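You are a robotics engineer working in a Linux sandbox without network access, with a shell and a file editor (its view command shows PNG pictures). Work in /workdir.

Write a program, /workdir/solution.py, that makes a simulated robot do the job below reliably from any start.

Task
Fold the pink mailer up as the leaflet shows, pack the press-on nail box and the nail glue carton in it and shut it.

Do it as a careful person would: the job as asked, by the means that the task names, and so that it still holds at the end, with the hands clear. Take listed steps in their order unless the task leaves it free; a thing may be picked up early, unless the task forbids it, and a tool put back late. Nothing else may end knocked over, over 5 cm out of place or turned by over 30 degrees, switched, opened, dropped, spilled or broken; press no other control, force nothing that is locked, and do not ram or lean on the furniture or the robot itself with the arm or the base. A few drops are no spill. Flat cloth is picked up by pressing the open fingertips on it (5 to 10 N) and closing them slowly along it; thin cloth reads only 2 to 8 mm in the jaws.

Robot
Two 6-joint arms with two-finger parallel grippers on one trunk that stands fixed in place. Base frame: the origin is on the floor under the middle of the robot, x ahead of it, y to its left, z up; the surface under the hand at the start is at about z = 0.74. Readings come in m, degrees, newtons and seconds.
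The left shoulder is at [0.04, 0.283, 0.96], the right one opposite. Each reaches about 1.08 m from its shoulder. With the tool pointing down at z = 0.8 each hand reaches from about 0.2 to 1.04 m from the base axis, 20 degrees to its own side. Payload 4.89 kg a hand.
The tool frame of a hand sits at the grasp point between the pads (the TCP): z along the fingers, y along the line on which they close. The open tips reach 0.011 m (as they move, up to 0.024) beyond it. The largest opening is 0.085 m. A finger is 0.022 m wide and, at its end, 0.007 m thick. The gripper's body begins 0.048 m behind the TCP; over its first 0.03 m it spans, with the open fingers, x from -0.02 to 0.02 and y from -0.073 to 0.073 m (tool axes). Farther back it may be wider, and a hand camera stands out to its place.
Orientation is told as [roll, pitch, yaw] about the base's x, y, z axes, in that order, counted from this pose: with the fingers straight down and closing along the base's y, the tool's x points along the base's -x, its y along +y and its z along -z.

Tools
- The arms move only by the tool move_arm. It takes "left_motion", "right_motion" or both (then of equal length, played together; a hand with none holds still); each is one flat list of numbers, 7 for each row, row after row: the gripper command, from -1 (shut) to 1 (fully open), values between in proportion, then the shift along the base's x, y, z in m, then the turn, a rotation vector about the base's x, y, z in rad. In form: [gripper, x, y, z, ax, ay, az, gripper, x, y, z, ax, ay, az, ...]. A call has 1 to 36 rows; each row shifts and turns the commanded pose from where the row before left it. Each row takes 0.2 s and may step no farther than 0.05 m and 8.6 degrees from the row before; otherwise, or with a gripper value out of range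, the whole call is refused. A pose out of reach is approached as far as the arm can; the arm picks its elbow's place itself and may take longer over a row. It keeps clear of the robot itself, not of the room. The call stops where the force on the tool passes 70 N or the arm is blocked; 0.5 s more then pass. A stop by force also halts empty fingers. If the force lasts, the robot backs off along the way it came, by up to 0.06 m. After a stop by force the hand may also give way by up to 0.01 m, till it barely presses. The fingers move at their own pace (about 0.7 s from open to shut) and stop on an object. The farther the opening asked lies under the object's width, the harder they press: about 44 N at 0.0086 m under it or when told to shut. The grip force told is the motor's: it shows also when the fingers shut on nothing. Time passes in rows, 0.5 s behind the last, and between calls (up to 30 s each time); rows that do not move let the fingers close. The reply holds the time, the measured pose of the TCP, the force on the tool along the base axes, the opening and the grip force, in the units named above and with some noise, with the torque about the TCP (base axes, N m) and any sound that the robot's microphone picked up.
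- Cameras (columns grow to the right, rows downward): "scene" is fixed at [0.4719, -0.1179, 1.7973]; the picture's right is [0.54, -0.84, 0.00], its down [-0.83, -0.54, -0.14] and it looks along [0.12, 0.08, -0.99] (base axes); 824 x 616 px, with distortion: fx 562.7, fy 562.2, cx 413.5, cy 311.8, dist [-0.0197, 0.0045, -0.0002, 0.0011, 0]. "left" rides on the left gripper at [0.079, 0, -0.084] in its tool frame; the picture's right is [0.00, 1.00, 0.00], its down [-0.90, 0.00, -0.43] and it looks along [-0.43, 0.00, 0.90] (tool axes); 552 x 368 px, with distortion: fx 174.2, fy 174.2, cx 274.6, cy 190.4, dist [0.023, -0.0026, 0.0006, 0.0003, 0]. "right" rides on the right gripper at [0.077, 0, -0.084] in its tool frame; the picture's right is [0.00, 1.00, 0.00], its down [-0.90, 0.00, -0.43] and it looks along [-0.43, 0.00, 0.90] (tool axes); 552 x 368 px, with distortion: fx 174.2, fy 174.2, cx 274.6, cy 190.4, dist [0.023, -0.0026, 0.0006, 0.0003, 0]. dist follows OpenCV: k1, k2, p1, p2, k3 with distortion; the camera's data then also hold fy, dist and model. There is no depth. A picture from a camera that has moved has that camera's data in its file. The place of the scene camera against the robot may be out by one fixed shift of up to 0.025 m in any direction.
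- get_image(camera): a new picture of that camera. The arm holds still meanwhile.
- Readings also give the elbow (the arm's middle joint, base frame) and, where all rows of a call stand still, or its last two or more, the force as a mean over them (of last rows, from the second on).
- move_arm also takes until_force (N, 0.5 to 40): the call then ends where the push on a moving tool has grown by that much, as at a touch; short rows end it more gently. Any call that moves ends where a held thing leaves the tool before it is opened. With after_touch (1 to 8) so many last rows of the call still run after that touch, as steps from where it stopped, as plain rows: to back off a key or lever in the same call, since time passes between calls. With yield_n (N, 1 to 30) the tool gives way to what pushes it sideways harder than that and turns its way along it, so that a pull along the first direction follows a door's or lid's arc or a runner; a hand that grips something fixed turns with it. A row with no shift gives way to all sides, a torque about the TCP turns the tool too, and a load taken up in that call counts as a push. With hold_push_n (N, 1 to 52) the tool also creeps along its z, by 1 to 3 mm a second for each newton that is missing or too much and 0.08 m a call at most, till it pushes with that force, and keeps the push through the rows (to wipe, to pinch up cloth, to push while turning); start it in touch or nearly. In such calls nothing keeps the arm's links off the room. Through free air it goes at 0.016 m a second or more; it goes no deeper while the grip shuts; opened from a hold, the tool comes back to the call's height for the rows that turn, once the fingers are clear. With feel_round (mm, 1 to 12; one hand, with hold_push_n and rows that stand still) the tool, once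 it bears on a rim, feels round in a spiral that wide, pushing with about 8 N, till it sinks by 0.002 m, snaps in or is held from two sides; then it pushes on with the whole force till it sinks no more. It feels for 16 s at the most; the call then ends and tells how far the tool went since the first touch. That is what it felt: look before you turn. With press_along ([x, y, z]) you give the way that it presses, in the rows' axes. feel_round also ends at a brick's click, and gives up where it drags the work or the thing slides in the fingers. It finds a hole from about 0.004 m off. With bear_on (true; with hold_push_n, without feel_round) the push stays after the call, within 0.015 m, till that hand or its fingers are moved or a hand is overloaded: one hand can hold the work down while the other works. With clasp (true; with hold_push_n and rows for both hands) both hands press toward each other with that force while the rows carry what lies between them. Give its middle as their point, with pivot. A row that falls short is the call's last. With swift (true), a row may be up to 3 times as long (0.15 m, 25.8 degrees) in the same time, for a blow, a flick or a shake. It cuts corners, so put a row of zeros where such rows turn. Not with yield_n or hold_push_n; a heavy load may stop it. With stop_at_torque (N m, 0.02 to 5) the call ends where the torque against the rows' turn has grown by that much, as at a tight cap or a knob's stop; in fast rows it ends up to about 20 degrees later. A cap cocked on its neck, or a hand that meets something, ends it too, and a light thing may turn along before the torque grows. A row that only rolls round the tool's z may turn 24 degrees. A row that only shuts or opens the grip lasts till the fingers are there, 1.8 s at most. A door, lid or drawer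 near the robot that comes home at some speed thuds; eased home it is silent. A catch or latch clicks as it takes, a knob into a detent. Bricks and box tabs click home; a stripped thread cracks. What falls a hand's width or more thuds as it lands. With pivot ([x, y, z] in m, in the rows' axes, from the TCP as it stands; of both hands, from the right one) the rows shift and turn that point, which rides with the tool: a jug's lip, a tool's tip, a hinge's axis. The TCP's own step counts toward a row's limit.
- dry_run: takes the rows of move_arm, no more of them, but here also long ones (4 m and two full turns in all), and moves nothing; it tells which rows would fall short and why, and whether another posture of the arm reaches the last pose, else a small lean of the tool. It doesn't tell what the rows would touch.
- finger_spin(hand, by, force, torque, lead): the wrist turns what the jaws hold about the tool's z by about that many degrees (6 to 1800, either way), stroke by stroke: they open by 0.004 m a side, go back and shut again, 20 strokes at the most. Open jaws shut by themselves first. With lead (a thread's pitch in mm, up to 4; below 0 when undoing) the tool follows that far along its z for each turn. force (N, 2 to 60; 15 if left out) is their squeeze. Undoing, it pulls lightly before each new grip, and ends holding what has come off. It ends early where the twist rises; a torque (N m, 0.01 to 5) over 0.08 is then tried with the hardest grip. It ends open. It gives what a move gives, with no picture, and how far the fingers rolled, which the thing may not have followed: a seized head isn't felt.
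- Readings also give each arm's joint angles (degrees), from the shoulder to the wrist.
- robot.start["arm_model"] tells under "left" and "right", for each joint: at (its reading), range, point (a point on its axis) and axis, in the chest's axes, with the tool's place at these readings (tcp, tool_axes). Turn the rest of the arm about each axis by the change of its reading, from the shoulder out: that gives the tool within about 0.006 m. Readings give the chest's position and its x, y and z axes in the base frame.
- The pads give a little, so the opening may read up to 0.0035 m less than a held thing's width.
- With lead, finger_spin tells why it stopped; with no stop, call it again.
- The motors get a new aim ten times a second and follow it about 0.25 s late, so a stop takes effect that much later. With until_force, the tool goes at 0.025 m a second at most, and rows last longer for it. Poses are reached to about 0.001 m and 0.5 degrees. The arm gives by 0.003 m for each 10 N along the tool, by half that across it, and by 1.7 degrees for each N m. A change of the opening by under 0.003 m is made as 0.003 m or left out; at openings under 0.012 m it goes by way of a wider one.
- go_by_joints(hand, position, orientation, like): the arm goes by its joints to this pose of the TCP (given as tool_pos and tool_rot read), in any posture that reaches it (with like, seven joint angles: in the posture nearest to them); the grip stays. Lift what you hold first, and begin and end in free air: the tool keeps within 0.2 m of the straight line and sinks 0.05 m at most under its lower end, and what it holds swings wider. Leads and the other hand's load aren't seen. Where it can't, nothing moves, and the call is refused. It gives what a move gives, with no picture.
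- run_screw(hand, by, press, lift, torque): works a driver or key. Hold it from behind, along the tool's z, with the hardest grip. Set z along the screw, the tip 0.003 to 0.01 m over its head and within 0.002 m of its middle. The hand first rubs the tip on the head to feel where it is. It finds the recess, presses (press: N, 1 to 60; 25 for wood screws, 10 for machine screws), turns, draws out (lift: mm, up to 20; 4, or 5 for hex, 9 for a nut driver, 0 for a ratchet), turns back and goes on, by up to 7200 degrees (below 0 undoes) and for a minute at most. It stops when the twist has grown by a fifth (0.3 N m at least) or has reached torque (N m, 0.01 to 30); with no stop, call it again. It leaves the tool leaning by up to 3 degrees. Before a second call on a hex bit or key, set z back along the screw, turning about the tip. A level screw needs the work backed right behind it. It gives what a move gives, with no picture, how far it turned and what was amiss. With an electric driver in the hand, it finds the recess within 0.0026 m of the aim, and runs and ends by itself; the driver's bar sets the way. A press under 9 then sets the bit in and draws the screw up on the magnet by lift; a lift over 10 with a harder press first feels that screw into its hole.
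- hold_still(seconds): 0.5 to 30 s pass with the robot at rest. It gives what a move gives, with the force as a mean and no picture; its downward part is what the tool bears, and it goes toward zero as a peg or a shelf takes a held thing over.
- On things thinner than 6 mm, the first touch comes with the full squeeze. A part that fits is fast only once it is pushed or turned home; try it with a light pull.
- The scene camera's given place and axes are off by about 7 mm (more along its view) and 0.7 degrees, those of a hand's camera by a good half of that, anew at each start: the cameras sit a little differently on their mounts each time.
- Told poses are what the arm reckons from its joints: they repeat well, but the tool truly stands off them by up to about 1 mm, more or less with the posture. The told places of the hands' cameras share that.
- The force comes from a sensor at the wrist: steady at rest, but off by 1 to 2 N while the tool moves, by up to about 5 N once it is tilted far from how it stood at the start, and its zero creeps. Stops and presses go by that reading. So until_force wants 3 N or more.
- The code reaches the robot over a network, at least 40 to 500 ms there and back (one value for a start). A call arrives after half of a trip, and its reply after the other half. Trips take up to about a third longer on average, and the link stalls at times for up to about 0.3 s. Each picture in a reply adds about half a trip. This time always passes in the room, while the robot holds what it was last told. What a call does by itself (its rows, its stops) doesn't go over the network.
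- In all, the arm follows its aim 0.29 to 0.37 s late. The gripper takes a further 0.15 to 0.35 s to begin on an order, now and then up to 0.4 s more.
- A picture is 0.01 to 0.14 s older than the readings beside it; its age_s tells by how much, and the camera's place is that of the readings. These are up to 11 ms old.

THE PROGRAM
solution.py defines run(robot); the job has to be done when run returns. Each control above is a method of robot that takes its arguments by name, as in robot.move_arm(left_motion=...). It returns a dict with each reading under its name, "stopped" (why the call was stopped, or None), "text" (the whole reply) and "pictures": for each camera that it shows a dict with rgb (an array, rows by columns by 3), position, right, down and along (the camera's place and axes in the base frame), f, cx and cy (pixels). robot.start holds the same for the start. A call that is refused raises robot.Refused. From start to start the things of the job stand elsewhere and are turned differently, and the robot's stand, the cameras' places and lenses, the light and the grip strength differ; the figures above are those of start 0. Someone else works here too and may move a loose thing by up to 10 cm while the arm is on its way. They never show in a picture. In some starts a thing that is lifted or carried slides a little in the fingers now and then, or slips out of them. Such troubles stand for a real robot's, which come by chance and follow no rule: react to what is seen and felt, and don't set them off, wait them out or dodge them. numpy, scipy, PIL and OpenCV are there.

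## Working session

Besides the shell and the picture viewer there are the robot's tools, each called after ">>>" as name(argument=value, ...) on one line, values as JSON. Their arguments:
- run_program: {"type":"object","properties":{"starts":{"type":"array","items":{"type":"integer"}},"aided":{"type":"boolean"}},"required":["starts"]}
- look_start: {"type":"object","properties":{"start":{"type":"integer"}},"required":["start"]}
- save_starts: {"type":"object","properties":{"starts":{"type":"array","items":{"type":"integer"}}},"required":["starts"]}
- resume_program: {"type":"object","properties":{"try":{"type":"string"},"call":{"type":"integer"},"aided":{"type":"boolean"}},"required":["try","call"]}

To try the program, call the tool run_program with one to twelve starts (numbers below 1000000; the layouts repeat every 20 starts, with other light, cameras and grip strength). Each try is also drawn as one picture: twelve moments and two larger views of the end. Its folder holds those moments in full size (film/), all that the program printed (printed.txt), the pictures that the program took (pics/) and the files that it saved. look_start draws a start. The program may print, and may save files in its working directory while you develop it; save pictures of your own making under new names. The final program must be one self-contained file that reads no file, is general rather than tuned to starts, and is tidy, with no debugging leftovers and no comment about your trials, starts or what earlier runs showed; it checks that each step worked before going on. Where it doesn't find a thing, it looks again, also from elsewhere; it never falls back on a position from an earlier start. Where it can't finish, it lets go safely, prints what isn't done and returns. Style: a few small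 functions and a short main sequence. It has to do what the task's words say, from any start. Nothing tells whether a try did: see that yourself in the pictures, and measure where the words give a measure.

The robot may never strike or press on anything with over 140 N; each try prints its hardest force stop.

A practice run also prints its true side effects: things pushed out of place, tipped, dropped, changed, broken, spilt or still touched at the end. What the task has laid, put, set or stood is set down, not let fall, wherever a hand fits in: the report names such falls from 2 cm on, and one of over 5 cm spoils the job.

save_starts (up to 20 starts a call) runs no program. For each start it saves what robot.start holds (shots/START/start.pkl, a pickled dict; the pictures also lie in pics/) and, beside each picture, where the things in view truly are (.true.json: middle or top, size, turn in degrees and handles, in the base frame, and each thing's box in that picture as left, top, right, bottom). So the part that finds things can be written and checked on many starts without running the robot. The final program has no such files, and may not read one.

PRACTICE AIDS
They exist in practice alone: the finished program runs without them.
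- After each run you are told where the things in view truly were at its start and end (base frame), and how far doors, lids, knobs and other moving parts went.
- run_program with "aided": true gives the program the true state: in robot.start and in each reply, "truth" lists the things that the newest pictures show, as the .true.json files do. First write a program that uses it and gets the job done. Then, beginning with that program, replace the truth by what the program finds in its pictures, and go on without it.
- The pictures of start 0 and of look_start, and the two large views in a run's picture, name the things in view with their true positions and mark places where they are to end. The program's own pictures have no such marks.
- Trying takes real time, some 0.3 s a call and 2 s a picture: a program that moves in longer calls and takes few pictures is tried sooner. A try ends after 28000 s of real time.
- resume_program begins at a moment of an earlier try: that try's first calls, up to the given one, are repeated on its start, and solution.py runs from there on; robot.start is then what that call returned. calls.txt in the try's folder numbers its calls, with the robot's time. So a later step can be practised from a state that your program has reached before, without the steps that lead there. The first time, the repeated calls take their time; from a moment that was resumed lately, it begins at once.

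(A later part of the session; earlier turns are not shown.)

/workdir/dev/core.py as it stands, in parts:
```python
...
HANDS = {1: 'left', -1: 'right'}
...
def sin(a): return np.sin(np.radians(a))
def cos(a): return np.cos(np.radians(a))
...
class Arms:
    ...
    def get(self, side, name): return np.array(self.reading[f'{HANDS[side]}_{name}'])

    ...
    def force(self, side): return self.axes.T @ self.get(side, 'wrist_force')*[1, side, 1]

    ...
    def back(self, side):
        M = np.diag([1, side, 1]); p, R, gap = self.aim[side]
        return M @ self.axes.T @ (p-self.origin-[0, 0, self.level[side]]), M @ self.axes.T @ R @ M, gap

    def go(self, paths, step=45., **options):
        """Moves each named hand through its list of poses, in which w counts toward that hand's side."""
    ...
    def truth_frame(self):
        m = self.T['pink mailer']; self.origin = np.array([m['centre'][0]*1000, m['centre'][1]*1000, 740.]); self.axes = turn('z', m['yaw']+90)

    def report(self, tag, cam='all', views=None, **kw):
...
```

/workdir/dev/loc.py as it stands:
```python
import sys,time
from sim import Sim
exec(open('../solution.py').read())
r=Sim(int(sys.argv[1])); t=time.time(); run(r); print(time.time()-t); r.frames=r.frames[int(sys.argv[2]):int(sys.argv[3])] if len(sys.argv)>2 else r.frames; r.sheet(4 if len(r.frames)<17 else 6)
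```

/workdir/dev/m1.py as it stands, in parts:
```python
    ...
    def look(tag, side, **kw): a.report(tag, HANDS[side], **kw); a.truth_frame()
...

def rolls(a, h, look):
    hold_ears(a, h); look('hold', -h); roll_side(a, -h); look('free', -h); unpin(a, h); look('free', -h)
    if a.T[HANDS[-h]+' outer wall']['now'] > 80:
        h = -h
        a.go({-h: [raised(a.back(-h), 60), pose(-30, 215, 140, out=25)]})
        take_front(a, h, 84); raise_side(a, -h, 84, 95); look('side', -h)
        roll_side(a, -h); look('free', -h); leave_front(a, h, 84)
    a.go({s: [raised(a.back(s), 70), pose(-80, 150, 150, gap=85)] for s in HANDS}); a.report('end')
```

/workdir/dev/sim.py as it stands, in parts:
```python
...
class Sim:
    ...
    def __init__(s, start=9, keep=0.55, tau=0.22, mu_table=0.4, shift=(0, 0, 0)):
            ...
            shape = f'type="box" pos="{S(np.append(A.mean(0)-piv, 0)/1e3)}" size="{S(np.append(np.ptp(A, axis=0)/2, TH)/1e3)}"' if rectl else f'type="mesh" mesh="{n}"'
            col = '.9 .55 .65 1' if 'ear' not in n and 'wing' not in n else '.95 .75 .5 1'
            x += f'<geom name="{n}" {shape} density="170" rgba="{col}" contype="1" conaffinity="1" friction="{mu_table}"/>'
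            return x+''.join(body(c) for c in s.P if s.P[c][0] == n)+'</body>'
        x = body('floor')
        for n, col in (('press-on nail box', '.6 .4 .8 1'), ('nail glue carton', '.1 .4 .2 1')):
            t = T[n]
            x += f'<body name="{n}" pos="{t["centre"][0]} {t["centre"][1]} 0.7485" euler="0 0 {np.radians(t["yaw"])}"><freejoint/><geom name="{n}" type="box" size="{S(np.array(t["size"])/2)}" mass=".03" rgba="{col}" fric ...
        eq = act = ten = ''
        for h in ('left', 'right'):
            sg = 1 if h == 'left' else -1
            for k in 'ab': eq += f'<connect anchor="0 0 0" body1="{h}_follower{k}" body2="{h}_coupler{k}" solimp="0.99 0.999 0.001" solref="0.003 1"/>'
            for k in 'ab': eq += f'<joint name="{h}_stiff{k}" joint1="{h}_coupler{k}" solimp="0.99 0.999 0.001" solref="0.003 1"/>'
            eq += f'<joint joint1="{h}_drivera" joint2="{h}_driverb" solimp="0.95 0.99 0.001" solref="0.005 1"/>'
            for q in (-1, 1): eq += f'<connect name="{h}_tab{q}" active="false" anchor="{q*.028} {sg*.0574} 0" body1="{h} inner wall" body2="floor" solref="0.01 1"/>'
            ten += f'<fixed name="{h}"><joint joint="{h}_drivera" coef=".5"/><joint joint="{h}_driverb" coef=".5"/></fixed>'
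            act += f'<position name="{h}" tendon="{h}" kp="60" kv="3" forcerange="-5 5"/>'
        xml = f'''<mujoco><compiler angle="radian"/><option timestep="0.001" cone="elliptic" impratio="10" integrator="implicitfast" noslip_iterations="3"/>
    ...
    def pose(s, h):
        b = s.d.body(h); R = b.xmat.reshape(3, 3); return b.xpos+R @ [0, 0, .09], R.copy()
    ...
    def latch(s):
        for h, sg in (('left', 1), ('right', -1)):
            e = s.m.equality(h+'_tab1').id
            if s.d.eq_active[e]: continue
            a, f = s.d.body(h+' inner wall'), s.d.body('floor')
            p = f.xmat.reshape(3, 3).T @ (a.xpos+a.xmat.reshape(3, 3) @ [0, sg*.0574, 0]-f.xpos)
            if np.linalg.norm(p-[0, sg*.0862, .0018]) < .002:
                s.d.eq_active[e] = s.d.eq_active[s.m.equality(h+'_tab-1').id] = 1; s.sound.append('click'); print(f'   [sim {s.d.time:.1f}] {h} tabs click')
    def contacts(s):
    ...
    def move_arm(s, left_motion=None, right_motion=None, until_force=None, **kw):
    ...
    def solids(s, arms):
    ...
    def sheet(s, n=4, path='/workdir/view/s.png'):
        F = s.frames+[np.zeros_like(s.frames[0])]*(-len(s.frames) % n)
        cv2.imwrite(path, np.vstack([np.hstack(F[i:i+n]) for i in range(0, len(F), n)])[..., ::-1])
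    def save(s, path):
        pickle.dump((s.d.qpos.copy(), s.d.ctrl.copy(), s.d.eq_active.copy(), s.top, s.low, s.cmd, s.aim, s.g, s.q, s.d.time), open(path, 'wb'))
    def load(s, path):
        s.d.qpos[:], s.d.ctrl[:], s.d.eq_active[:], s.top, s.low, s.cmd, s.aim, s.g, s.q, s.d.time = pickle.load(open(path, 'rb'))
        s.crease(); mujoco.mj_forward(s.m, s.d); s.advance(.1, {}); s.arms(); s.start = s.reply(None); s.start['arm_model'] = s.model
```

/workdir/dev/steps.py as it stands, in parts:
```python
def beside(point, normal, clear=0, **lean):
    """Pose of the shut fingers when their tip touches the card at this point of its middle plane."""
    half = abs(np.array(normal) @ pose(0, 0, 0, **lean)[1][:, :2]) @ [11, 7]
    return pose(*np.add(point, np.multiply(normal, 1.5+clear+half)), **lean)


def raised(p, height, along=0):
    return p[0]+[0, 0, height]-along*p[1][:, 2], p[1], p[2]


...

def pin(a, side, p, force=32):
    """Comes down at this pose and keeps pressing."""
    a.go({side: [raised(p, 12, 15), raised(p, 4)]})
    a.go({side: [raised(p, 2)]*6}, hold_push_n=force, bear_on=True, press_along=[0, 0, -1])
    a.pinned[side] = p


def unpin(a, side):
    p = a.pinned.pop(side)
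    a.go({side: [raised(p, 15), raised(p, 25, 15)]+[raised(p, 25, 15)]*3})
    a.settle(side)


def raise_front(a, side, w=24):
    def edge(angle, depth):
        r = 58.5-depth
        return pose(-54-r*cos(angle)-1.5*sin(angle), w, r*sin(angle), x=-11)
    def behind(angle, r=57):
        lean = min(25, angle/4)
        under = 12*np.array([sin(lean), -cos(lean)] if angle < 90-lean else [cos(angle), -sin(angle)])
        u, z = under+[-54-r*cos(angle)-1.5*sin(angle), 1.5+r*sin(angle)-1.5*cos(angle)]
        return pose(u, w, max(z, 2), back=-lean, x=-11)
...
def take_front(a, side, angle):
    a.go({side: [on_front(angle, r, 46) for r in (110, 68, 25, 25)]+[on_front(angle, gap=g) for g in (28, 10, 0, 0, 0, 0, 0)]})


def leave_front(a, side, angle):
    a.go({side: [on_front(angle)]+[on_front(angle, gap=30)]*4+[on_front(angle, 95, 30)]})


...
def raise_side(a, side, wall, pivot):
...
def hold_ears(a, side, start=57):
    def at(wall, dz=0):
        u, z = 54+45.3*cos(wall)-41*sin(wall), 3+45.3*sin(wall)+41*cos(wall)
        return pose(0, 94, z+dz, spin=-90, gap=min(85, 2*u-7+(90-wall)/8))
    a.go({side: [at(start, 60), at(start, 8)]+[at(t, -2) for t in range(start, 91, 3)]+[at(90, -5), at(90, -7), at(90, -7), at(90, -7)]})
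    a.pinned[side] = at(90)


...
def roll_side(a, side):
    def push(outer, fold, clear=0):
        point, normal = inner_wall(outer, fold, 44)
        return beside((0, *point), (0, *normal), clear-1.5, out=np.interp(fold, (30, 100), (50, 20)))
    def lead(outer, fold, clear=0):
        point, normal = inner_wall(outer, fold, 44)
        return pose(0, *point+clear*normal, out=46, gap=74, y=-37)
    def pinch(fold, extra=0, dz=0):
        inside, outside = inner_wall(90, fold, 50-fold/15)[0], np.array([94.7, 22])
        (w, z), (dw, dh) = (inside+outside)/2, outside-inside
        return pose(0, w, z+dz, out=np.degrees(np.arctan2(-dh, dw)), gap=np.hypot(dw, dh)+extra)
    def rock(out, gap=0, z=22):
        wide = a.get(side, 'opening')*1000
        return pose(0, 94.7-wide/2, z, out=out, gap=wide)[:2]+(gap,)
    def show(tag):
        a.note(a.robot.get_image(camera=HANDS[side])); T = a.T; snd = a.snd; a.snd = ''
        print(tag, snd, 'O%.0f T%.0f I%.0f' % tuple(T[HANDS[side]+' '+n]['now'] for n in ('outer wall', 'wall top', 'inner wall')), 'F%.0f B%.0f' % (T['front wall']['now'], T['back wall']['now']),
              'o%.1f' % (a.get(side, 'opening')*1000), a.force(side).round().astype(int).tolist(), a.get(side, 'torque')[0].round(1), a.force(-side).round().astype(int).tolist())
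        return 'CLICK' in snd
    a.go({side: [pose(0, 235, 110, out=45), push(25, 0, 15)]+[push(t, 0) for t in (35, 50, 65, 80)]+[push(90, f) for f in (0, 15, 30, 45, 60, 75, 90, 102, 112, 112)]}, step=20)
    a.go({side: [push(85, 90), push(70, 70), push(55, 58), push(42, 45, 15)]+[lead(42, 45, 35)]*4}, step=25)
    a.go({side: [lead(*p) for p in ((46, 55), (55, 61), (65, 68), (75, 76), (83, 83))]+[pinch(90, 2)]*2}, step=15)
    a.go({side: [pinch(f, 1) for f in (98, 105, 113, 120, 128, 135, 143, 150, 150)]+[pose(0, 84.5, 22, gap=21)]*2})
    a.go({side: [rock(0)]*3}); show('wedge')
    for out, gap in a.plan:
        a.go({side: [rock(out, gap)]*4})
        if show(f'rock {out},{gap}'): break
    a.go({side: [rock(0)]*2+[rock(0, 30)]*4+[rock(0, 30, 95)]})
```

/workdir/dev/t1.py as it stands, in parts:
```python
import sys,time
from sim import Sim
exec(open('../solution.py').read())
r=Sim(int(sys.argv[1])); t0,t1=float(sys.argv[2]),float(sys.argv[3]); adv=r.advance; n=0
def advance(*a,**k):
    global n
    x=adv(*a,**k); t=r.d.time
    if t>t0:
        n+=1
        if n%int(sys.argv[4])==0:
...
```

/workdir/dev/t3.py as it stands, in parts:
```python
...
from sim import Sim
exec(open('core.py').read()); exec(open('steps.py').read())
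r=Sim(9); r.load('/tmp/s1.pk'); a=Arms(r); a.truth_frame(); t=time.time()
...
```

View /workdir/view/a.png

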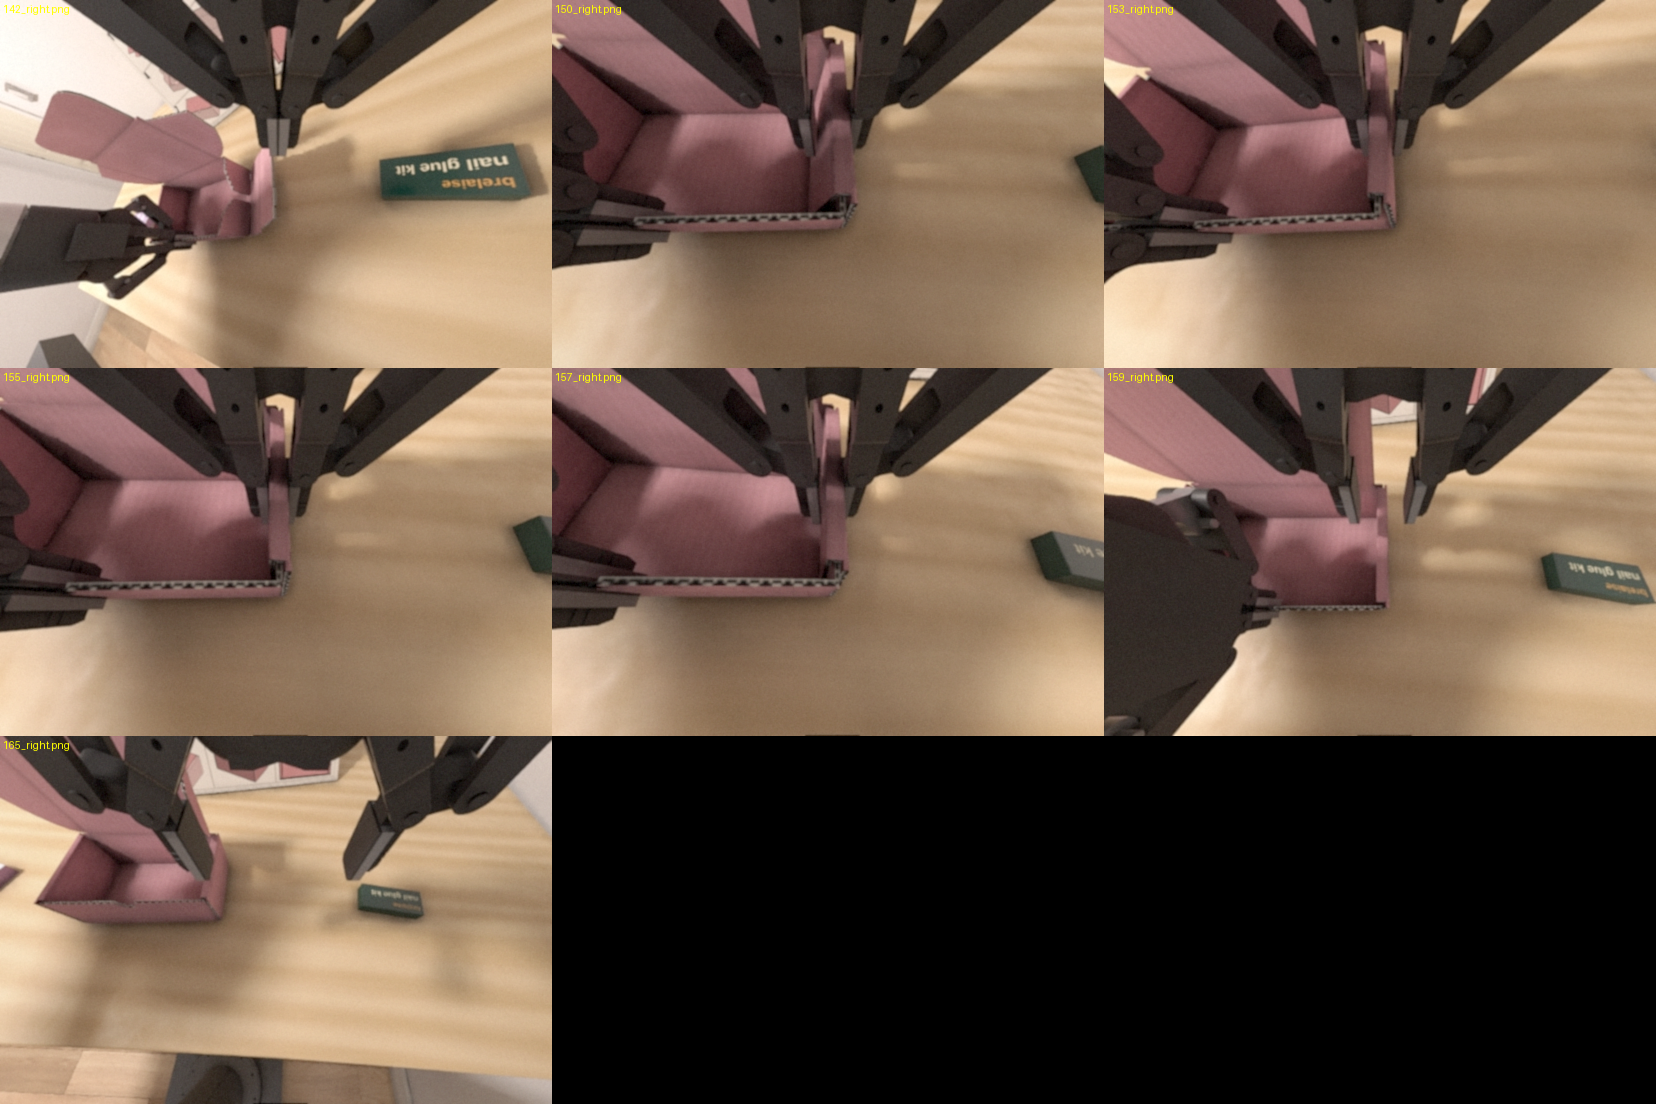

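```bash
cd /workdir/dev
python3 - <<'E'
s=open('sim.py').read()
s=s.replace("        eq = act = ten = ''\n","        act = ten = ''; eq = ''.join(f'<joint name=\"lock {n}\" active=\"false\" joint1=\"{n} wall\" polycoef=\"1.545 0 0 0 0\" solref=\"0.008 1\"/>' for n in ('front', 'back'))\n")
s=s.replace("s.sound.append('click');","s.d.eq_active[s.m.equality('lock front').id] = s.d.eq_active[s.m.equality('lock back').id] = 1; s.sound.append('click');")
open('sim.py','w').write(s)
E
cat > prof.py <<'E'
from sim import *
r=Sim(9)
for g in (0,40,48,54,62,85):
    r.move_arm(left_motion=[g/42.5-1,0,0,0,0,0,0]*3)
    p,R=r.pose('left'); V=[]
    for k,(v,c) in enumerate(r.solids(False)):
        n=r.m.geom(k+1).name
        if n.startswith('left_') and 'cam' not in n and 'strut' not in n:
            v=(v-p)@R*1000; t=np.linspace(0,1,30)[:,None,None,None]; V.append((v[None,:,None]*t+v[None,None]*(1-t)).reshape(-1,3))
    V=np.vstack(V); tip=V[:,2].max(); h=tip-V[:,2]
    print(g,round(tip,1),{z:round(V[abs(h-z)<1.5,1].max()) for z in (3,10,30,36,39,42,45,48,52,60,70,80,90,100,110,120)})
E
python3 prof.py
```

```text
0 24.2 {3: 5, 10: 12, 30: 12, 36: 17, 39: 21, 42: 24, 45: 29, 48: 31, 52: 35, 60: 41, 70: 49, 80: 57, 90: 62, 100: 51, 110: 39, 120: 37}Traceback (most recent call last):
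  File "/workdir/dev/prof.py", line 11, in <module>
    print(g,round(tip,1),{z:round(V[abs(h-z)<1.5,1].max()) for z in (3,10,30,36,39,42,45,48,52,60,70,80,90,100,110,120)})
                                  ~~~~~~~~~~~~~~~~~~~~~^^
    return umr_maximum(a, axis, None, out, keepdims, initial, where)
ValueError: zero-size array to reduction operation maximum which has no identity
```

```bash
cd /workdir/dev; sed -i 's/,1\].max())/,1].max(initial=0))/; s/np.linspace(0,1,30)/np.linspace(0,1,90)/; s/<1.5/<.6/' prof.py; python3 prof.py
```

```text
0 24.2 {3: 5, 10: 12, 30: 12, 36: 16, 39: 20, 42: 24, 45: 28, 48: 31, 52: 34, 60: 41, 70: 49, 80: 57, 90: 61, 100: 51, 110: 38, 120: 37}
40 22.7 {3: 26, 10: 32, 30: 32, 36: 36, 39: 40, 42: 43, 45: 47, 48: 51, 52: 52, 60: 55, 70: 58, 80: 61, 90: 65, 100: 65, 110: 40, 120: 37}
48 21.6 {3: 30, 10: 36, 30: 36, 36: 40, 39: 44, 42: 47, 45: 51, 48: 55, 52: 55, 60: 57, 70: 60, 80: 63, 90: 65, 100: 66, 110: 38, 120: 0}
54 20.5 {3: 33, 10: 39, 30: 39, 36: 43, 39: 47, 42: 50, 45: 54, 48: 58, 52: 58, 60: 60, 70: 62, 80: 64, 90: 66, 100: 68, 110: 37, 120: 37}
62 18.7 {3: 37, 10: 43, 30: 43, 36: 47, 39: 51, 42: 54, 45: 58, 48: 62, 52: 62, 60: 63, 70: 64, 80: 66, 90: 67, 100: 68, 110: 37, 120: 37}
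85 11.3 {3: 49, 10: 55, 30: 55, 36: 59, 39: 62, 42: 66, 45: 69, 48: 73, 52: 73, 60: 72, 70: 71, 80: 70, 90: 69, 100: 68, 110: 37, 120: 37}
```

```bash
cd /workdir/dev; python3 - <<'E'
s=open('steps.py').read()
old=s[s.index("def pin("):s.index("def raise_front")]
new='''def pin(a, side, p, force=32):
    """Comes down at this pose and presses with about this force."""
    a.go({side: [raised(p, 12, 15)]+[raised(p, 3)]*3})
    free, depth = a.force(side)[2], 0
    for _ in range(4):
        missing = force-(a.force(side)[2]-free)
        if missing < 4:
            break
        depth += 0.3*missing
        a.go({side: [raised(p, -depth)]*2}, step=3)
    print('pin', _, round(depth, 1), round(a.force(side)[2]-free))
    a.pinned[side] = p


def unpin(a, side):
    p = a.pinned.pop(side)
    a.go({side: [raised(p, 3), raised(p, 15), raised(p, 25, 15)]})


'''
s=s.replace(old,new)
old=s[s.index("    def show(tag):"):s.index("    a.go({side: [pose(0, 235, 110, out=45), push(25, 0, 15)]")]
s=s.replace(old,'')
old=s[s.index("    a.go({side: [rock(0)]*3}); show('wedge')"):]
s=s.replace(old,'''    a.go({side: [rock(0)]*3}); a.snd = ''; log = []
    for out, gap in ((8, 0), (0, 13), (0, 0), (-8, 0), (8, 0), (12, 0), (0, 0), (-8, 0))*2:
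        a.go({side: [rock(out, gap)]*3}); log += [f"{out}:{a.get(side, 'opening')*1000:.0f}"]
        if 'CLICK' in a.snd or type(a.robot).__name__ == 'Sim': break
    print('rock', *log)
    a.go({side: [rock(0)]*2+[rock(0, 30)]*4+[rock(0, 30, 95)]})


def on_lid(lid, r, w, front=0):
    """Point r from the lid's hinge and this far before its middle plane; the lid's angle counts from upright."""
    return np.array([55-r*sin(lid)-front*cos(lid), w, 60.5+r*cos(lid)-front*sin(lid)])


def lean_lid(a, side, most=-40):
    def at(lid, clear=0):
        return beside(on_lid(lid, 88, 55), (-cos(lid), 0, -sin(lid)), clear, out=8)
    a.go({side: [pose(-5, 90, 150, out=8), at(0, 22)]+[at(t) for t in (-10, -20, -30, most, most, -20)]+[at(-5, 10), pose(-5, 110, 170, out=8)]}, step=25)


def pack(a, side, centre, yaw, width, to, spin, out, drop):
    u, v, _ = a.axes.T @ (centre-a.origin)
    turned = (side*(yaw-np.degrees(np.arctan2(a.axes[1, 0], a.axes[0, 0])))+90) % 180-90
    def at(z, gap):
        return pose(u, side*v, z, spin=turned, gap=width)[:2]+(gap,)
    def inside(z, gap, shift=0):
        return pose(to[0]-shift, to[1], 12+drop+z, spin=spin, out=out, gap=width)[:2]+(gap,)
    a.go({side: [at(120, 80), at(40, 80), at(9, 80), at(9, 80)]+[at(9, width-4)]*6})
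    print('grip', a.get(side, 'opening'), a.get(side, 'grasp_force'))
    a.go({side: [at(30, width-4), at(110, width-4), pose(-15, 190, 115, spin=spin, gap=width-4), inside(85, width-4, 8), inside(50, width-4)]})
    a.go({side: [inside(20, width-4)]+[inside(0, width-4)]*2}, step=8)
    a.report('low', None)
    a.go({side: [inside(0, width+7)]*4+[inside(30, width+7), inside(100, width+7, 10), pose(-15, 200, 150, spin=spin/2, gap=width+7)]}, step=25)


def hold_wall(a, side):
    p = beside((-4, 88.7, 61.2), (0, 0, 1), out=78, spin=90, gap=64)
    a.go({side: [pose(-10, 200, 150, out=35, spin=45, gap=64), raised(p, 25, 60)]})
    pin(a, side, p, 20)


def leave_wall(a, side):
    p = a.pinned[side]
    unpin(a, side)
    a.go({side: [raised(p, 25, 60), pose(-10, 200, 150, out=35, spin=45)]})


def fold_wing(a, side, lid, over=14):
    def at(angle, s=35, clear=0):
        front = np.array([-cos(lid), 0, -sin(lid)])
        return beside(on_lid(lid, 58, 82+s*cos(angle), s*sin(angle)), -cos(angle)*front+[0, sin(angle), 0], clear, out=50, back=-lid+np.interp(angle, (0, 120), (8, -16)))
    start = raised(at(0, clear=14), 0, 50)
    a.go({side: [pose(30, 215, 170, out=45), start, at(0, clear=14)]+[at(t) for t in range(0, 180, 20)]+[at(175, 38, -over)]*3}, step=25)
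    a.report('wing', HANDS[side])
    a.go({side: [at(160), at(135), at(110), at(90, clear=10), pose(-10, 180, 160, out=40)]}, step=30)


def fold_tuck(a, side, lid, most=110, bend=40):
    def at(lid, tuck, s=16, gap=0):
        return pose(*on_lid(lid, 104.6+s*cos(tuck), 20, s*sin(tuck)), out=40, back=-lid-tuck, spin=-90, gap=gap)
    a.go({side: [pose(20, 170, 250, out=30, spin=-45, gap=60), raised(at(lid, 0, gap=60), 0, 70), at(lid, 0, gap=60)]+[at(lid, 0, gap=g) for g in (40, 20, 0, 0, 0, 0, 0)]})
    a.report('tuck', HANDS[side])
    a.go({side: [at(lid, t) for t in (*range(8, most, 8), most, most)]})
    a.report('tuck', HANDS[side])
    a.go({side: [at(lid+k*(bend-lid), most+k*(52-most)) for k in (*np.linspace(0, 1, 13), 1)]})
    a.report('bend', HANDS[side])
    rest = 0.55*(bend-7.5)
    a.go({side: [at((bend+rest)/2, 54)]+[at(rest, 56, gap=g) for g in (0, 26, 26, 26, 26)]+[raised(at(rest, 56, gap=26), 0, 60), pose(-60, 90, 250, spin=-90, gap=50)]})


def shut_lid(a, side, w=-40):
    def corner(lid, tuck, s=31, clear=0):
        rear = on_lid(lid, 80, w, -1.5)
        front = on_lid(lid, 104.6+s*cos(tuck)+1.5*sin(tuck), w, s*sin(tuck)-1.5*cos(tuck))
        du, _, dz = rear-front
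        return raised(pose(*(rear+front)/2, back=-np.degrees(np.arctan2(dz, du)), spin=-90, gap=np.hypot(du, dz)), 0, clear)
    def top(lid, r, gap, lean=0):
        return pose(*on_lid(lid, r, w, -1.5), back=-lean, spin=-90, gap=gap, y=gap/2)
    a.go({side: [pose(0, 0, 245, spin=-90, back=15, gap=50), corner(18, 56, clear=35), corner(18, 56, clear=8)]})
    a.go({side: [corner(*t) for t in ((18, 56), (24, 63), (30, 71), (36, 80), (42, 89), (48, 98), (53, 106), (57, 110), (61, 110))]}, step=12)
    a.report('enter', HANDS[side])
    a.go({side: [corner(65, 109), corner(69, 106), corner(69, 106)]}, step=12)
    a.report('in', HANDS[side])
    a.go({side: [top(71, 80, 48, 8), top(74, 80, 48), top(82, 80, 48), top(88, 80, 48), top(88, 80, 48)]}, step=12)
    a.report('down', HANDS[side])
    a.go({side: [top(88, 82, g) for g in (58, 68, 78, 85, 85, 85)]+[top(t, 82, 85) for t in (90, 92, 94, 96, 96)]}, step=12)
    a.report('home', HANDS[side])
    a.go({side: [top(88, 82, 85), raised(top(88, 82, 85), 60), pose(-40, 150, 170, gap=85, spin=-45)]})
''')
open('steps.py','w').write(s)
s=open('m1.py').read()
s=s[:s.index("def rolls")]+'''def rolls(a, h, look):
    hold_ears(a, h); roll_side(a, -h); unpin(a, h); look('free', -h)
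    if a.T[HANDS[-h]+' outer wall']['now'] < 80: return
    h = -h
    a.go({-h: [raised(a.back(-h), 60), pose(-30, 215, 140, out=25)]})
    take_front(a, h, 89); raise_side(a, -h, 89, 95); look('side', -h)
    roll_side(a, -h); look('free', -h)
    if a.T[HANDS[-h]+' outer wall']['now'] < 80: return
    lean_lid(a, -h); leave_front(a, h, 89)
    a.go({s: [pose(-40, 200, 150, gap=80)] for s in HANDS}); a.report('tray'); a.truth_frame()
    if type(a.robot).__name__ == 'Sim': a.robot.save('/tmp/tray.pkl')
    finish(a, look)


def finish(a, look):
    t = a.T['nail glue carton']; pack(a, -1, np.array(t['centre'])*1000, t['yaw'], 40, (2, 47), 0, -12, 4); look('glue', -1)
    t = a.T['press-on nail box']; pack(a, 1, np.array(t['centre'])*1000, t['yaw'], 54, (-2, 23), -90, 0, 12); look('nail', 1)
    print([(a.axes.T @ (np.array(a.T[n]['centre'])*1000-a.origin)).round().tolist()+[a.T[n]['yaw']] for n in ('nail glue carton', 'press-on nail box')])
    lid = lambda: a.T['lid']['now']+a.T['back wall']['now']-90
    for h in (-1, 1):
        hold_wall(a, h); fold_wing(a, -h, lid()); look('wing', -h)
        if h < 0: leave_wall(a, h)
    fold_tuck(a, -1, lid()); look('tuck', -1)
    shut_lid(a, -1); leave_wall(a, 1); a.report('end')
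'''
open('m1.py','w').write(s)
E
cat core.py steps.py m1.py > ../solution.py; time python3 loc.py 9 30 100
```

```text
pin 2 14.2 38
lift -0.0 5.0 [-12,0,1] 7.0 [-16,0,1] -15 -15 -15 -15 -15 -15 [-15,0,11] [-4.4 -0.1  2.8]
F t34.4  [0,0,0]o0 [0,0,0]o0 1,-0 y0| FW52
carry t41.3  [0,0,0]o4 [0,0,0]o0 1,0 y0| FW56
tip t45.9  [0,0,0]o4 [0,0,0]o0 1,-1 y1 tilt12| FW53
pin 2 11.4 31
pin t57.1  [0,0,31]o85 [0,0,-1]o0 2,3 y2| BW6 L4
   [sim 61.7] contact left_body / tuck flap 0.5 N
Btop t62.4  [2,2,30]o85 [4,0,1]o0 3,3 y3| BW128 L8
B t69.1  [0,0,0]o84 [0,0,0]o0 2,3 y3| BW63 L-0
pin 2 11.3 31
Ftop t79.4  [1,0,30]o85 [-8,-1,-1]o0 0,0 y3|
F2 t84.7  [0,0,0]o84 [0,0,0]o0 0,-1 y3| FW67
ears t101.3  [0,0,0]o4 [0,0,0]o0 1,0 y3| FW78 RFE85 RBE81
ears t122.9  [0,0,0]o0 [0,0,1]o4 1,-0 y3| LFE85 LBE81
side t132.6  [0,0,0]o0 [0,0,0]o28 1,0 y3| FW67 LOW41
   [sim 136.4] contact lid / right_cplb 0.4 N
   [sim 153.4] left tabs click
   [sim 153.5] contact right lid wing / right_cplb 0.4 N
rock 8:11
free t159.5  [0,0,0]o28 [0,0,0]o17 5,-3 y5| FW88 BW88 LFE90 LBE90 LOW89 LWT93 LIW86
side t175.3  [0,0,1]o4 [0,0,0]o0 0,0 y5| RBE84 ROW41
   [sim 191.2] right tabs click
rock 8:11
free t196.0  [0,1,3]o4 [0,0,0]o28 0,0 y5| RFE90 RBE90 ROW89 RWT93 RIW86
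   [sim 197.4] contact right_knkb / tuck flap 0.3 N
tray t205.3  [0,0,0]o79 [0,0,0]o79 0,-0 y5| L-13
grip 0.0404 26.8
low t216.3  [0,0,0]o79 [0,0,2]o40 0,0 y5|
glue t220.4  [0,0,0]o79 [0,0,0]o46 0,-0 y5|
grip 0.0542 25.9
low t232.5  [0,0,0]o54 [0,0,0]o46 0,0 y5|
nail t236.7  [0,0,0]o60 [0,0,0]o46 1,0 y4|
[[2.0, -47.0, 11.0, -175.7], [-2.0, 23.0, 11.0, -85.5]]
pin 2 8.1 18
   [sim 249.3] contact right lid wing / right_fola 4.0 N
   [sim 249.9] contact right lid wing / right_cpla 0.9 N
wing t250.8  [-2,5,2]o0 [1,-4,17]o64 8,-6 y-1| L-16 LLW160
wing t253.1  [0,0,0]o0 [0,-2,17]o63 7,-5 y0| L-8 LLW84
   [sim 259.5] left wrist near singular [ -8.  30.   0. 129. 127.  14.  56.]
pin 2 8.1 18
wing t270.2  [-4,4,14]o69 [4,-7,3]o0 28,22 y18 tilt2| L20 LLW100 RLW109
wing t272.5  [-3,-1,15]o64 [0,0,0]o0 10,8 y4| L10 LLW95 RLW56
tuck t277.6  [-3,1,16]o64 [0,0,0]o3 -0,-0 y3|
   [sim 279.4] right arm 13 mm over table
   [sim 279.6] right out of reach [  7.  55.   0. 130. 273.  53. -90.]
tuck t281.3  [0,0,16]o64 [-2,-3,3]o4 1,-3 y3 tilt1| L12 TF106
bend t284.8  [-6,-2,16]o63 [10,-5,18]o4 -7,-5 y-1| L33 TF60 LLW93 RWT100 RIW74 RLW62
tuck t289.5  [-3,0,17]o63 [0,0,0]o49 -5,-4 y-1| L15 TF55 RWT93 RIW86 RLW56
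enter t295.5  [-12,-7,17]o62 [40,-4,62]o53 -9,-2 y-4 tilt1| BW91 L32 TF95 RWT100 RIW74 RLW63
in t296.8  [-16,-9,19]o62 [50,-2,76]o58 -12,-1 y-5 tilt1| TF105 LIW84
down t299.1  [-16,-8,16]o62 [44,-2,82]o61 -30,1 y-9| TF108 LLW85
home t302.0  [-16,-8,15]o62 [52,-3,123]o85 -33,1 y-10| TF58 LIW86
   [sim 302.2] contact right_knka / tuck flap 17.5 N
STOP stopped in row 3 (right hand): the force on the tool passed its limit
end t307.0  [0,0,0]o0 [3,-7,27]o85 -50,2 y-11| L29 LLW38 RWT94 RIW84
64.42592239379883
real	1m4.904s
user	1m4.937s
sys	0m0.076s
```

View /workdir/view/s.png

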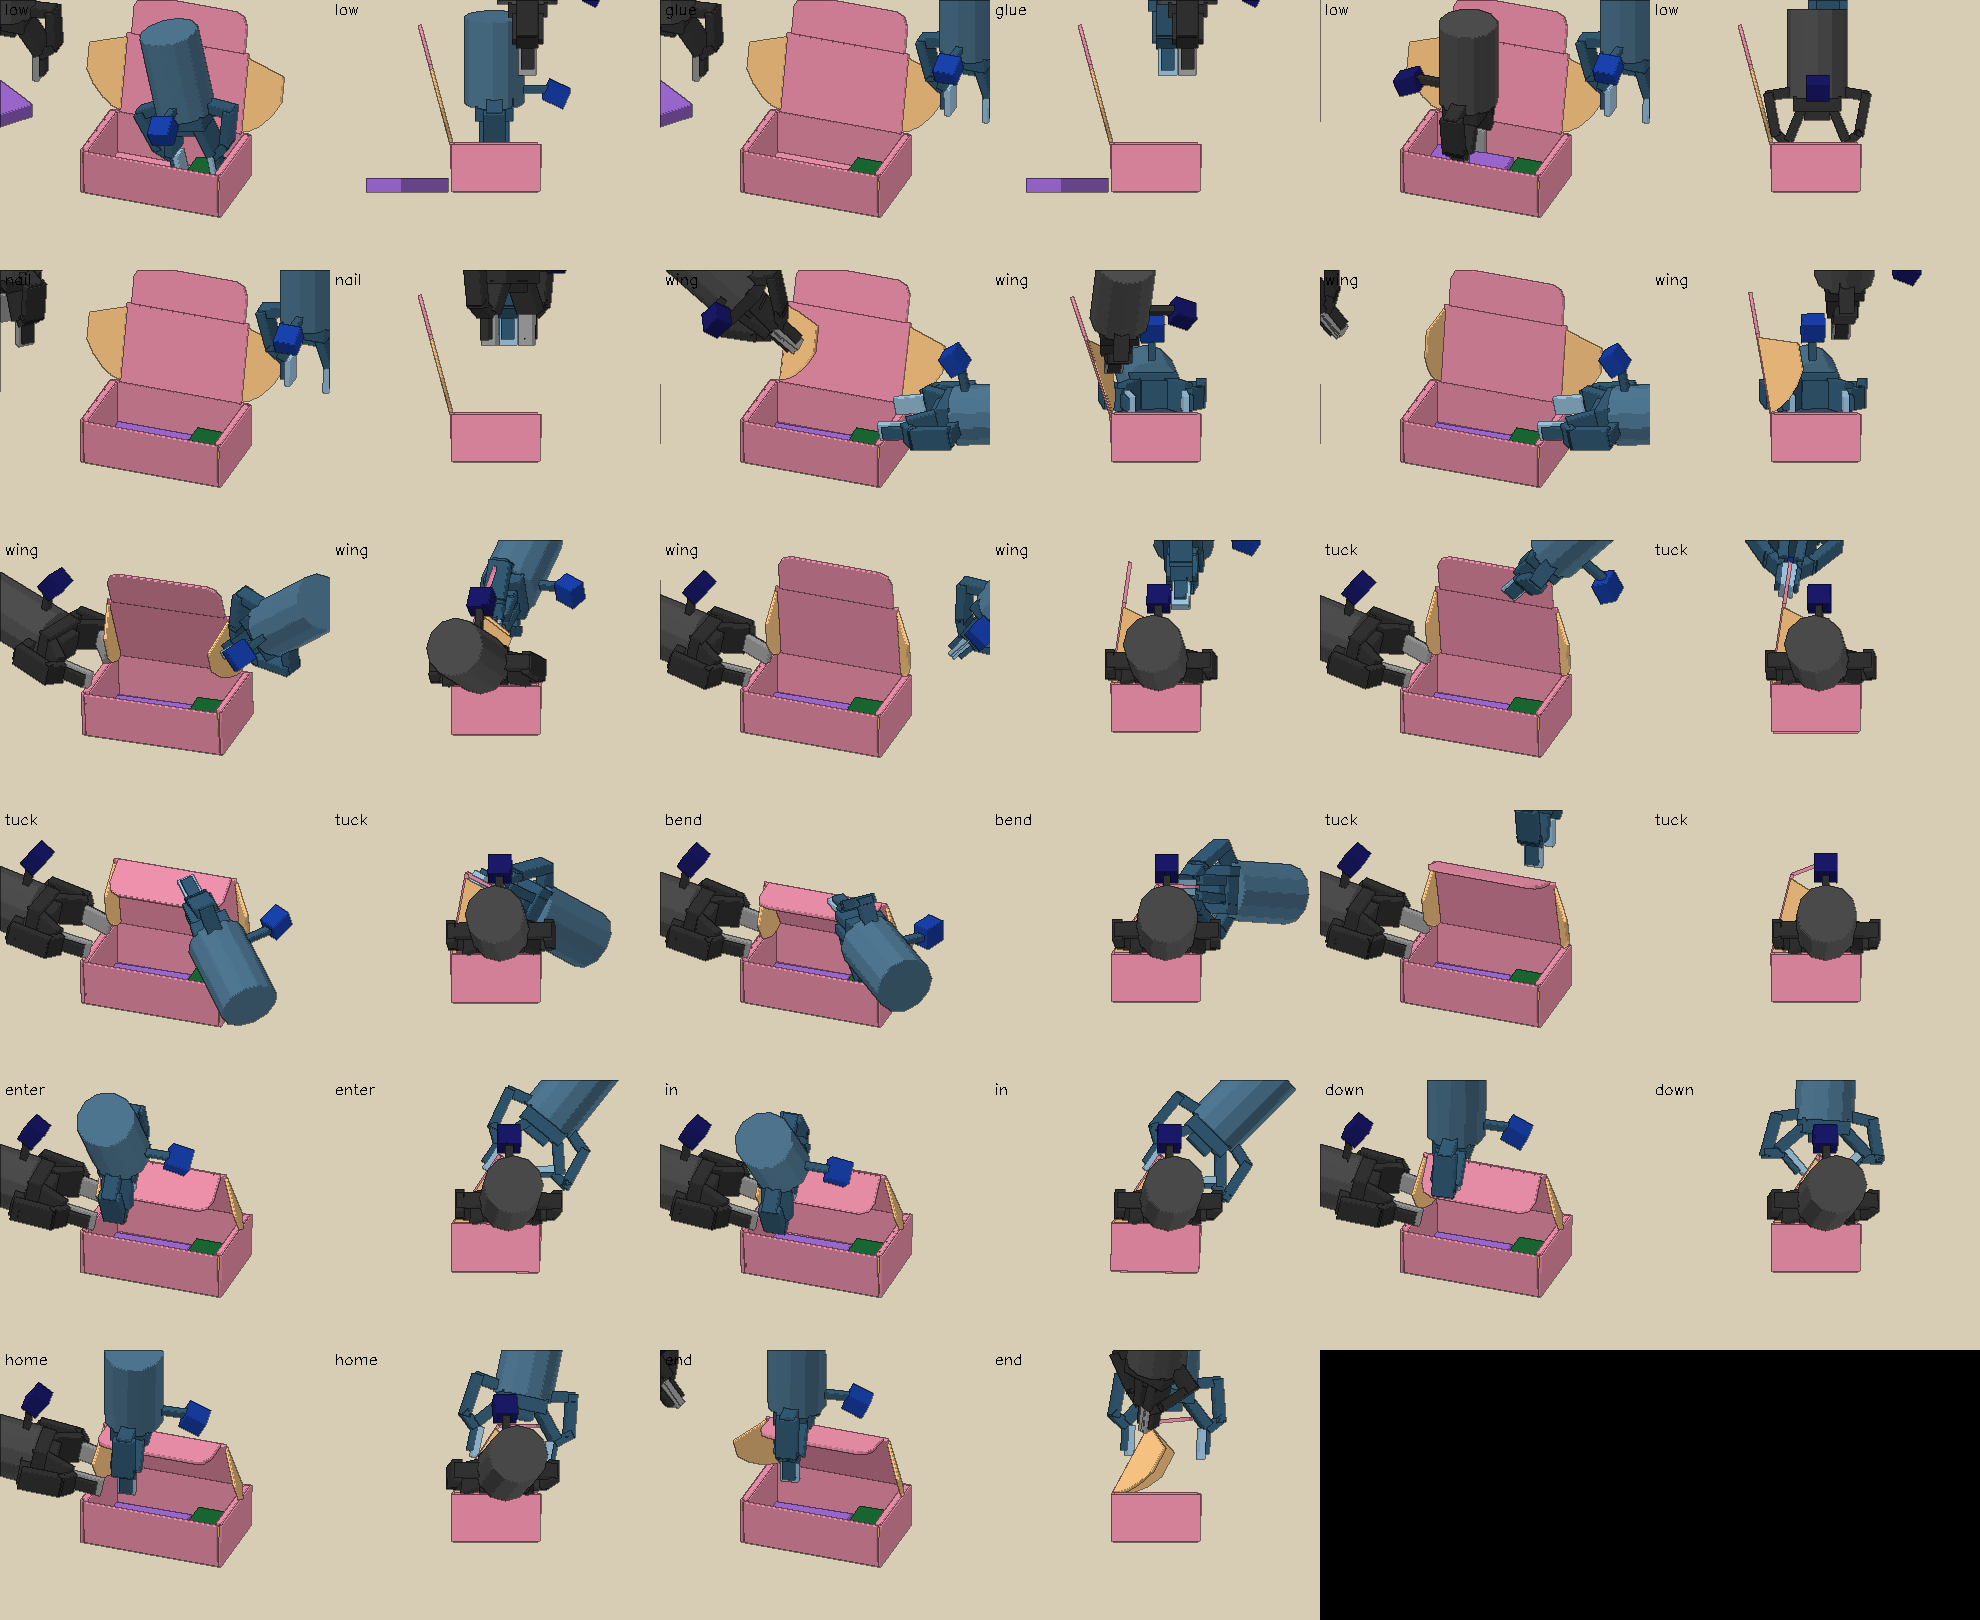

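```bash
cd /workdir/dev; python3 - <<'E'
s=open('steps.py').read()
old=s[s.index("def hold_wall("):s.index("def fold_tuck")]
new='''def hold_wall(a, side):
    p = beside((-1, 88.7, 61.2), (0, 0, 1), out=78, spin=90, gap=85)
    a.go({side: [pose(-10, 200, 150, out=35, spin=45, gap=85), raised(p, 25, 40)]})
    pin(a, side, p, 25)


def leave_wall(a, side):
    p = a.pinned[side]
    unpin(a, side)
    a.go({side: [raised(p, 25, 40), pose(-10, 200, 150, out=35, spin=45, gap=85)]})


def fold_wing(a, side, lid, over=3):
    def grip(gap, r=91):
        return pose(*on_lid(lid, r, -25), back=-lid, spin=-90, gap=gap)
    def at(angle, s=36, clear=0):
        front = np.array([-cos(lid), 0, -sin(lid)])
        return beside(on_lid(lid, 60, 82+s*cos(angle), s*sin(angle)), -cos(angle)*front+[0, sin(angle), 0], clear, out=62, back=-lid, swing=np.interp(angle, (0, 120), (6, -16)))
    ready = pose(40, 215, 150, out=50)
    a.go({-side: [pose(20, 120, 250, spin=-60, gap=50), grip(50, 185)], side: [ready]})
    a.go({-side: [grip(50, 120)]+[grip(g) for g in (40, 20, 0, 0, 0, 0, 0)], side: [ready]*2+[raised(at(0, clear=12), 0, 40)]*6})
    a.go({side: [at(0, clear=12)]+[at(t) for t in range(0, 180, 15)]+[at(177, 38, -over)]*3}, step=25)
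    a.report('wing', HANDS[side])
    a.go({side: [at(160), at(135), at(110), at(90, clear=10), pose(0, 190, 160, out=40)]}, step=30)
    a.go({-side: [grip(30)]*4+[grip(30, 185), pose(20, 120, 250, spin=-60, gap=30)]})


'''
s=s.replace(old,new)
open('steps.py','w').write(s)
s=open('m1.py').read()
s=s.replace("""        hold_wall(a, h); fold_wing(a, -h, lid()); look('wing', -h)
        if h < 0: leave_wall(a, h)
    fold_tuck(""","""        fold_wing(a, -h, lid()); look('wing', -h)
    hold_wall(a, 1); fold_tuck(""").replace("    lid = lambda","    if type(a.robot).__name__ == 'Sim': a.robot.save('/tmp/packed.pkl')\n    shut(a, look)\n\n\ndef shut(a, look):\n    lid = lambda")
open('m1.py','w').write(s)
open('from.py','w').write('''import sys,time
from sim import Sim
exec(open('../solution.py').read())
r=Sim(9); r.load('/tmp/%s.pkl'%sys.argv[1]); a=Arms(r); a.truth_frame(); a.pinned={}
for s in HANDS: a.aim[s]=(*a.aim[s][:2],(r.g[HANDS[s]]+1)*42.5)
def look(tag, side, **kw): a.report(tag, HANDS[side], **kw); a.truth_frame()
try: eval(sys.argv[2])
finally: r.frames=r.frames[int(sys.argv[3]):] if len(sys.argv)>3 else r.frames; r.sheet(4 if len(r.frames)<17 else 6)
''')
E
cat core.py steps.py m1.py > ../solution.py; time python3 from.py tray 'finish(a,look)' 8
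```

```text
grip 0.0404 26.8
low t216.4  [0,0,0]o79 [0,0,2]o40 0,0 y5|
glue t220.5  [0,0,0]o79 [0,0,0]o46 0,-0 y5| FW88 BW88 L-13 LFE90 LBE90 LOW89 LWT93 LIW86 RFE90 RBE90 ROW89 RWT93 RIW86
grip 0.0542 25.9
low t232.9  [0,0,0]o54 [0,0,0]o46 0,0 y5|
nail t237.2  [0,0,0]o60 [0,0,0]o46 1,0 y4|
[[2.0, -47.0, 11.0, -175.6], [-2.0, 23.0, 11.0, -85.5]]
wing t247.3  [-4,4,1]o0 [3,-5,1]o4 -4,-5 y5 tilt2| LLW178
wing t252.5  [0,0,0]o0 [0,0,0]o28 1,-0 y4| LLW94
wing t263.0  [2,5,1]o4 [-3,-5,1]o0 -4,6 y4 tilt2| RLW178
wing t268.2  [0,0,0]o28 [0,0,0]o0 0,1 y4| RLW94
   [sim 272.4] left wrist near singular [ -5.  38.   0. 135. 168.  12.  85.]
pin 2 9.9 23
tuck t282.1  [0,0,23]o84 [0,-1,0]o4 -0,-0 y4|
   [sim 284.5] right arm 6 mm over table
   [sim 284.9] right out of reach [  6.  60.   0. 123. 273.  52. -90.]
   [sim 285.1] contact right lid wing / right_knka 3.3 N
tuck t285.8  [1,0,23]o84 [-2,0,3]o4 1,-0 y5| L-10 TF107
bend t289.3  [1,-2,23]o84 [2,-1,2]o4 -0,-1 y4| L40 TF53
tuck t294.0  [0,-2,23]o84 [0,0,0]o49 -0,-1 y4| L18 TF55
enter t300.0  [0,-2,23]o84 [-6,-1,4]o34 0,0 y4| L64 TF104
in t301.3  [0,-1,23]o84 [-5,-1,2]o35 0,0 y4| L72 TF100
down t303.6  [0,-1,23]o84 [2,0,2]o47 0,0 y4| L89 TF90
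home t306.5  [0,-1,23]o84 [0,0,11]o85 0,0 y4| L94 TF85
end t312.8  [0,0,0]o84 [0,0,0]o84 0,0 y4|
real	0m24.413s
user	0m24.430s
sys	0m0.104s
```

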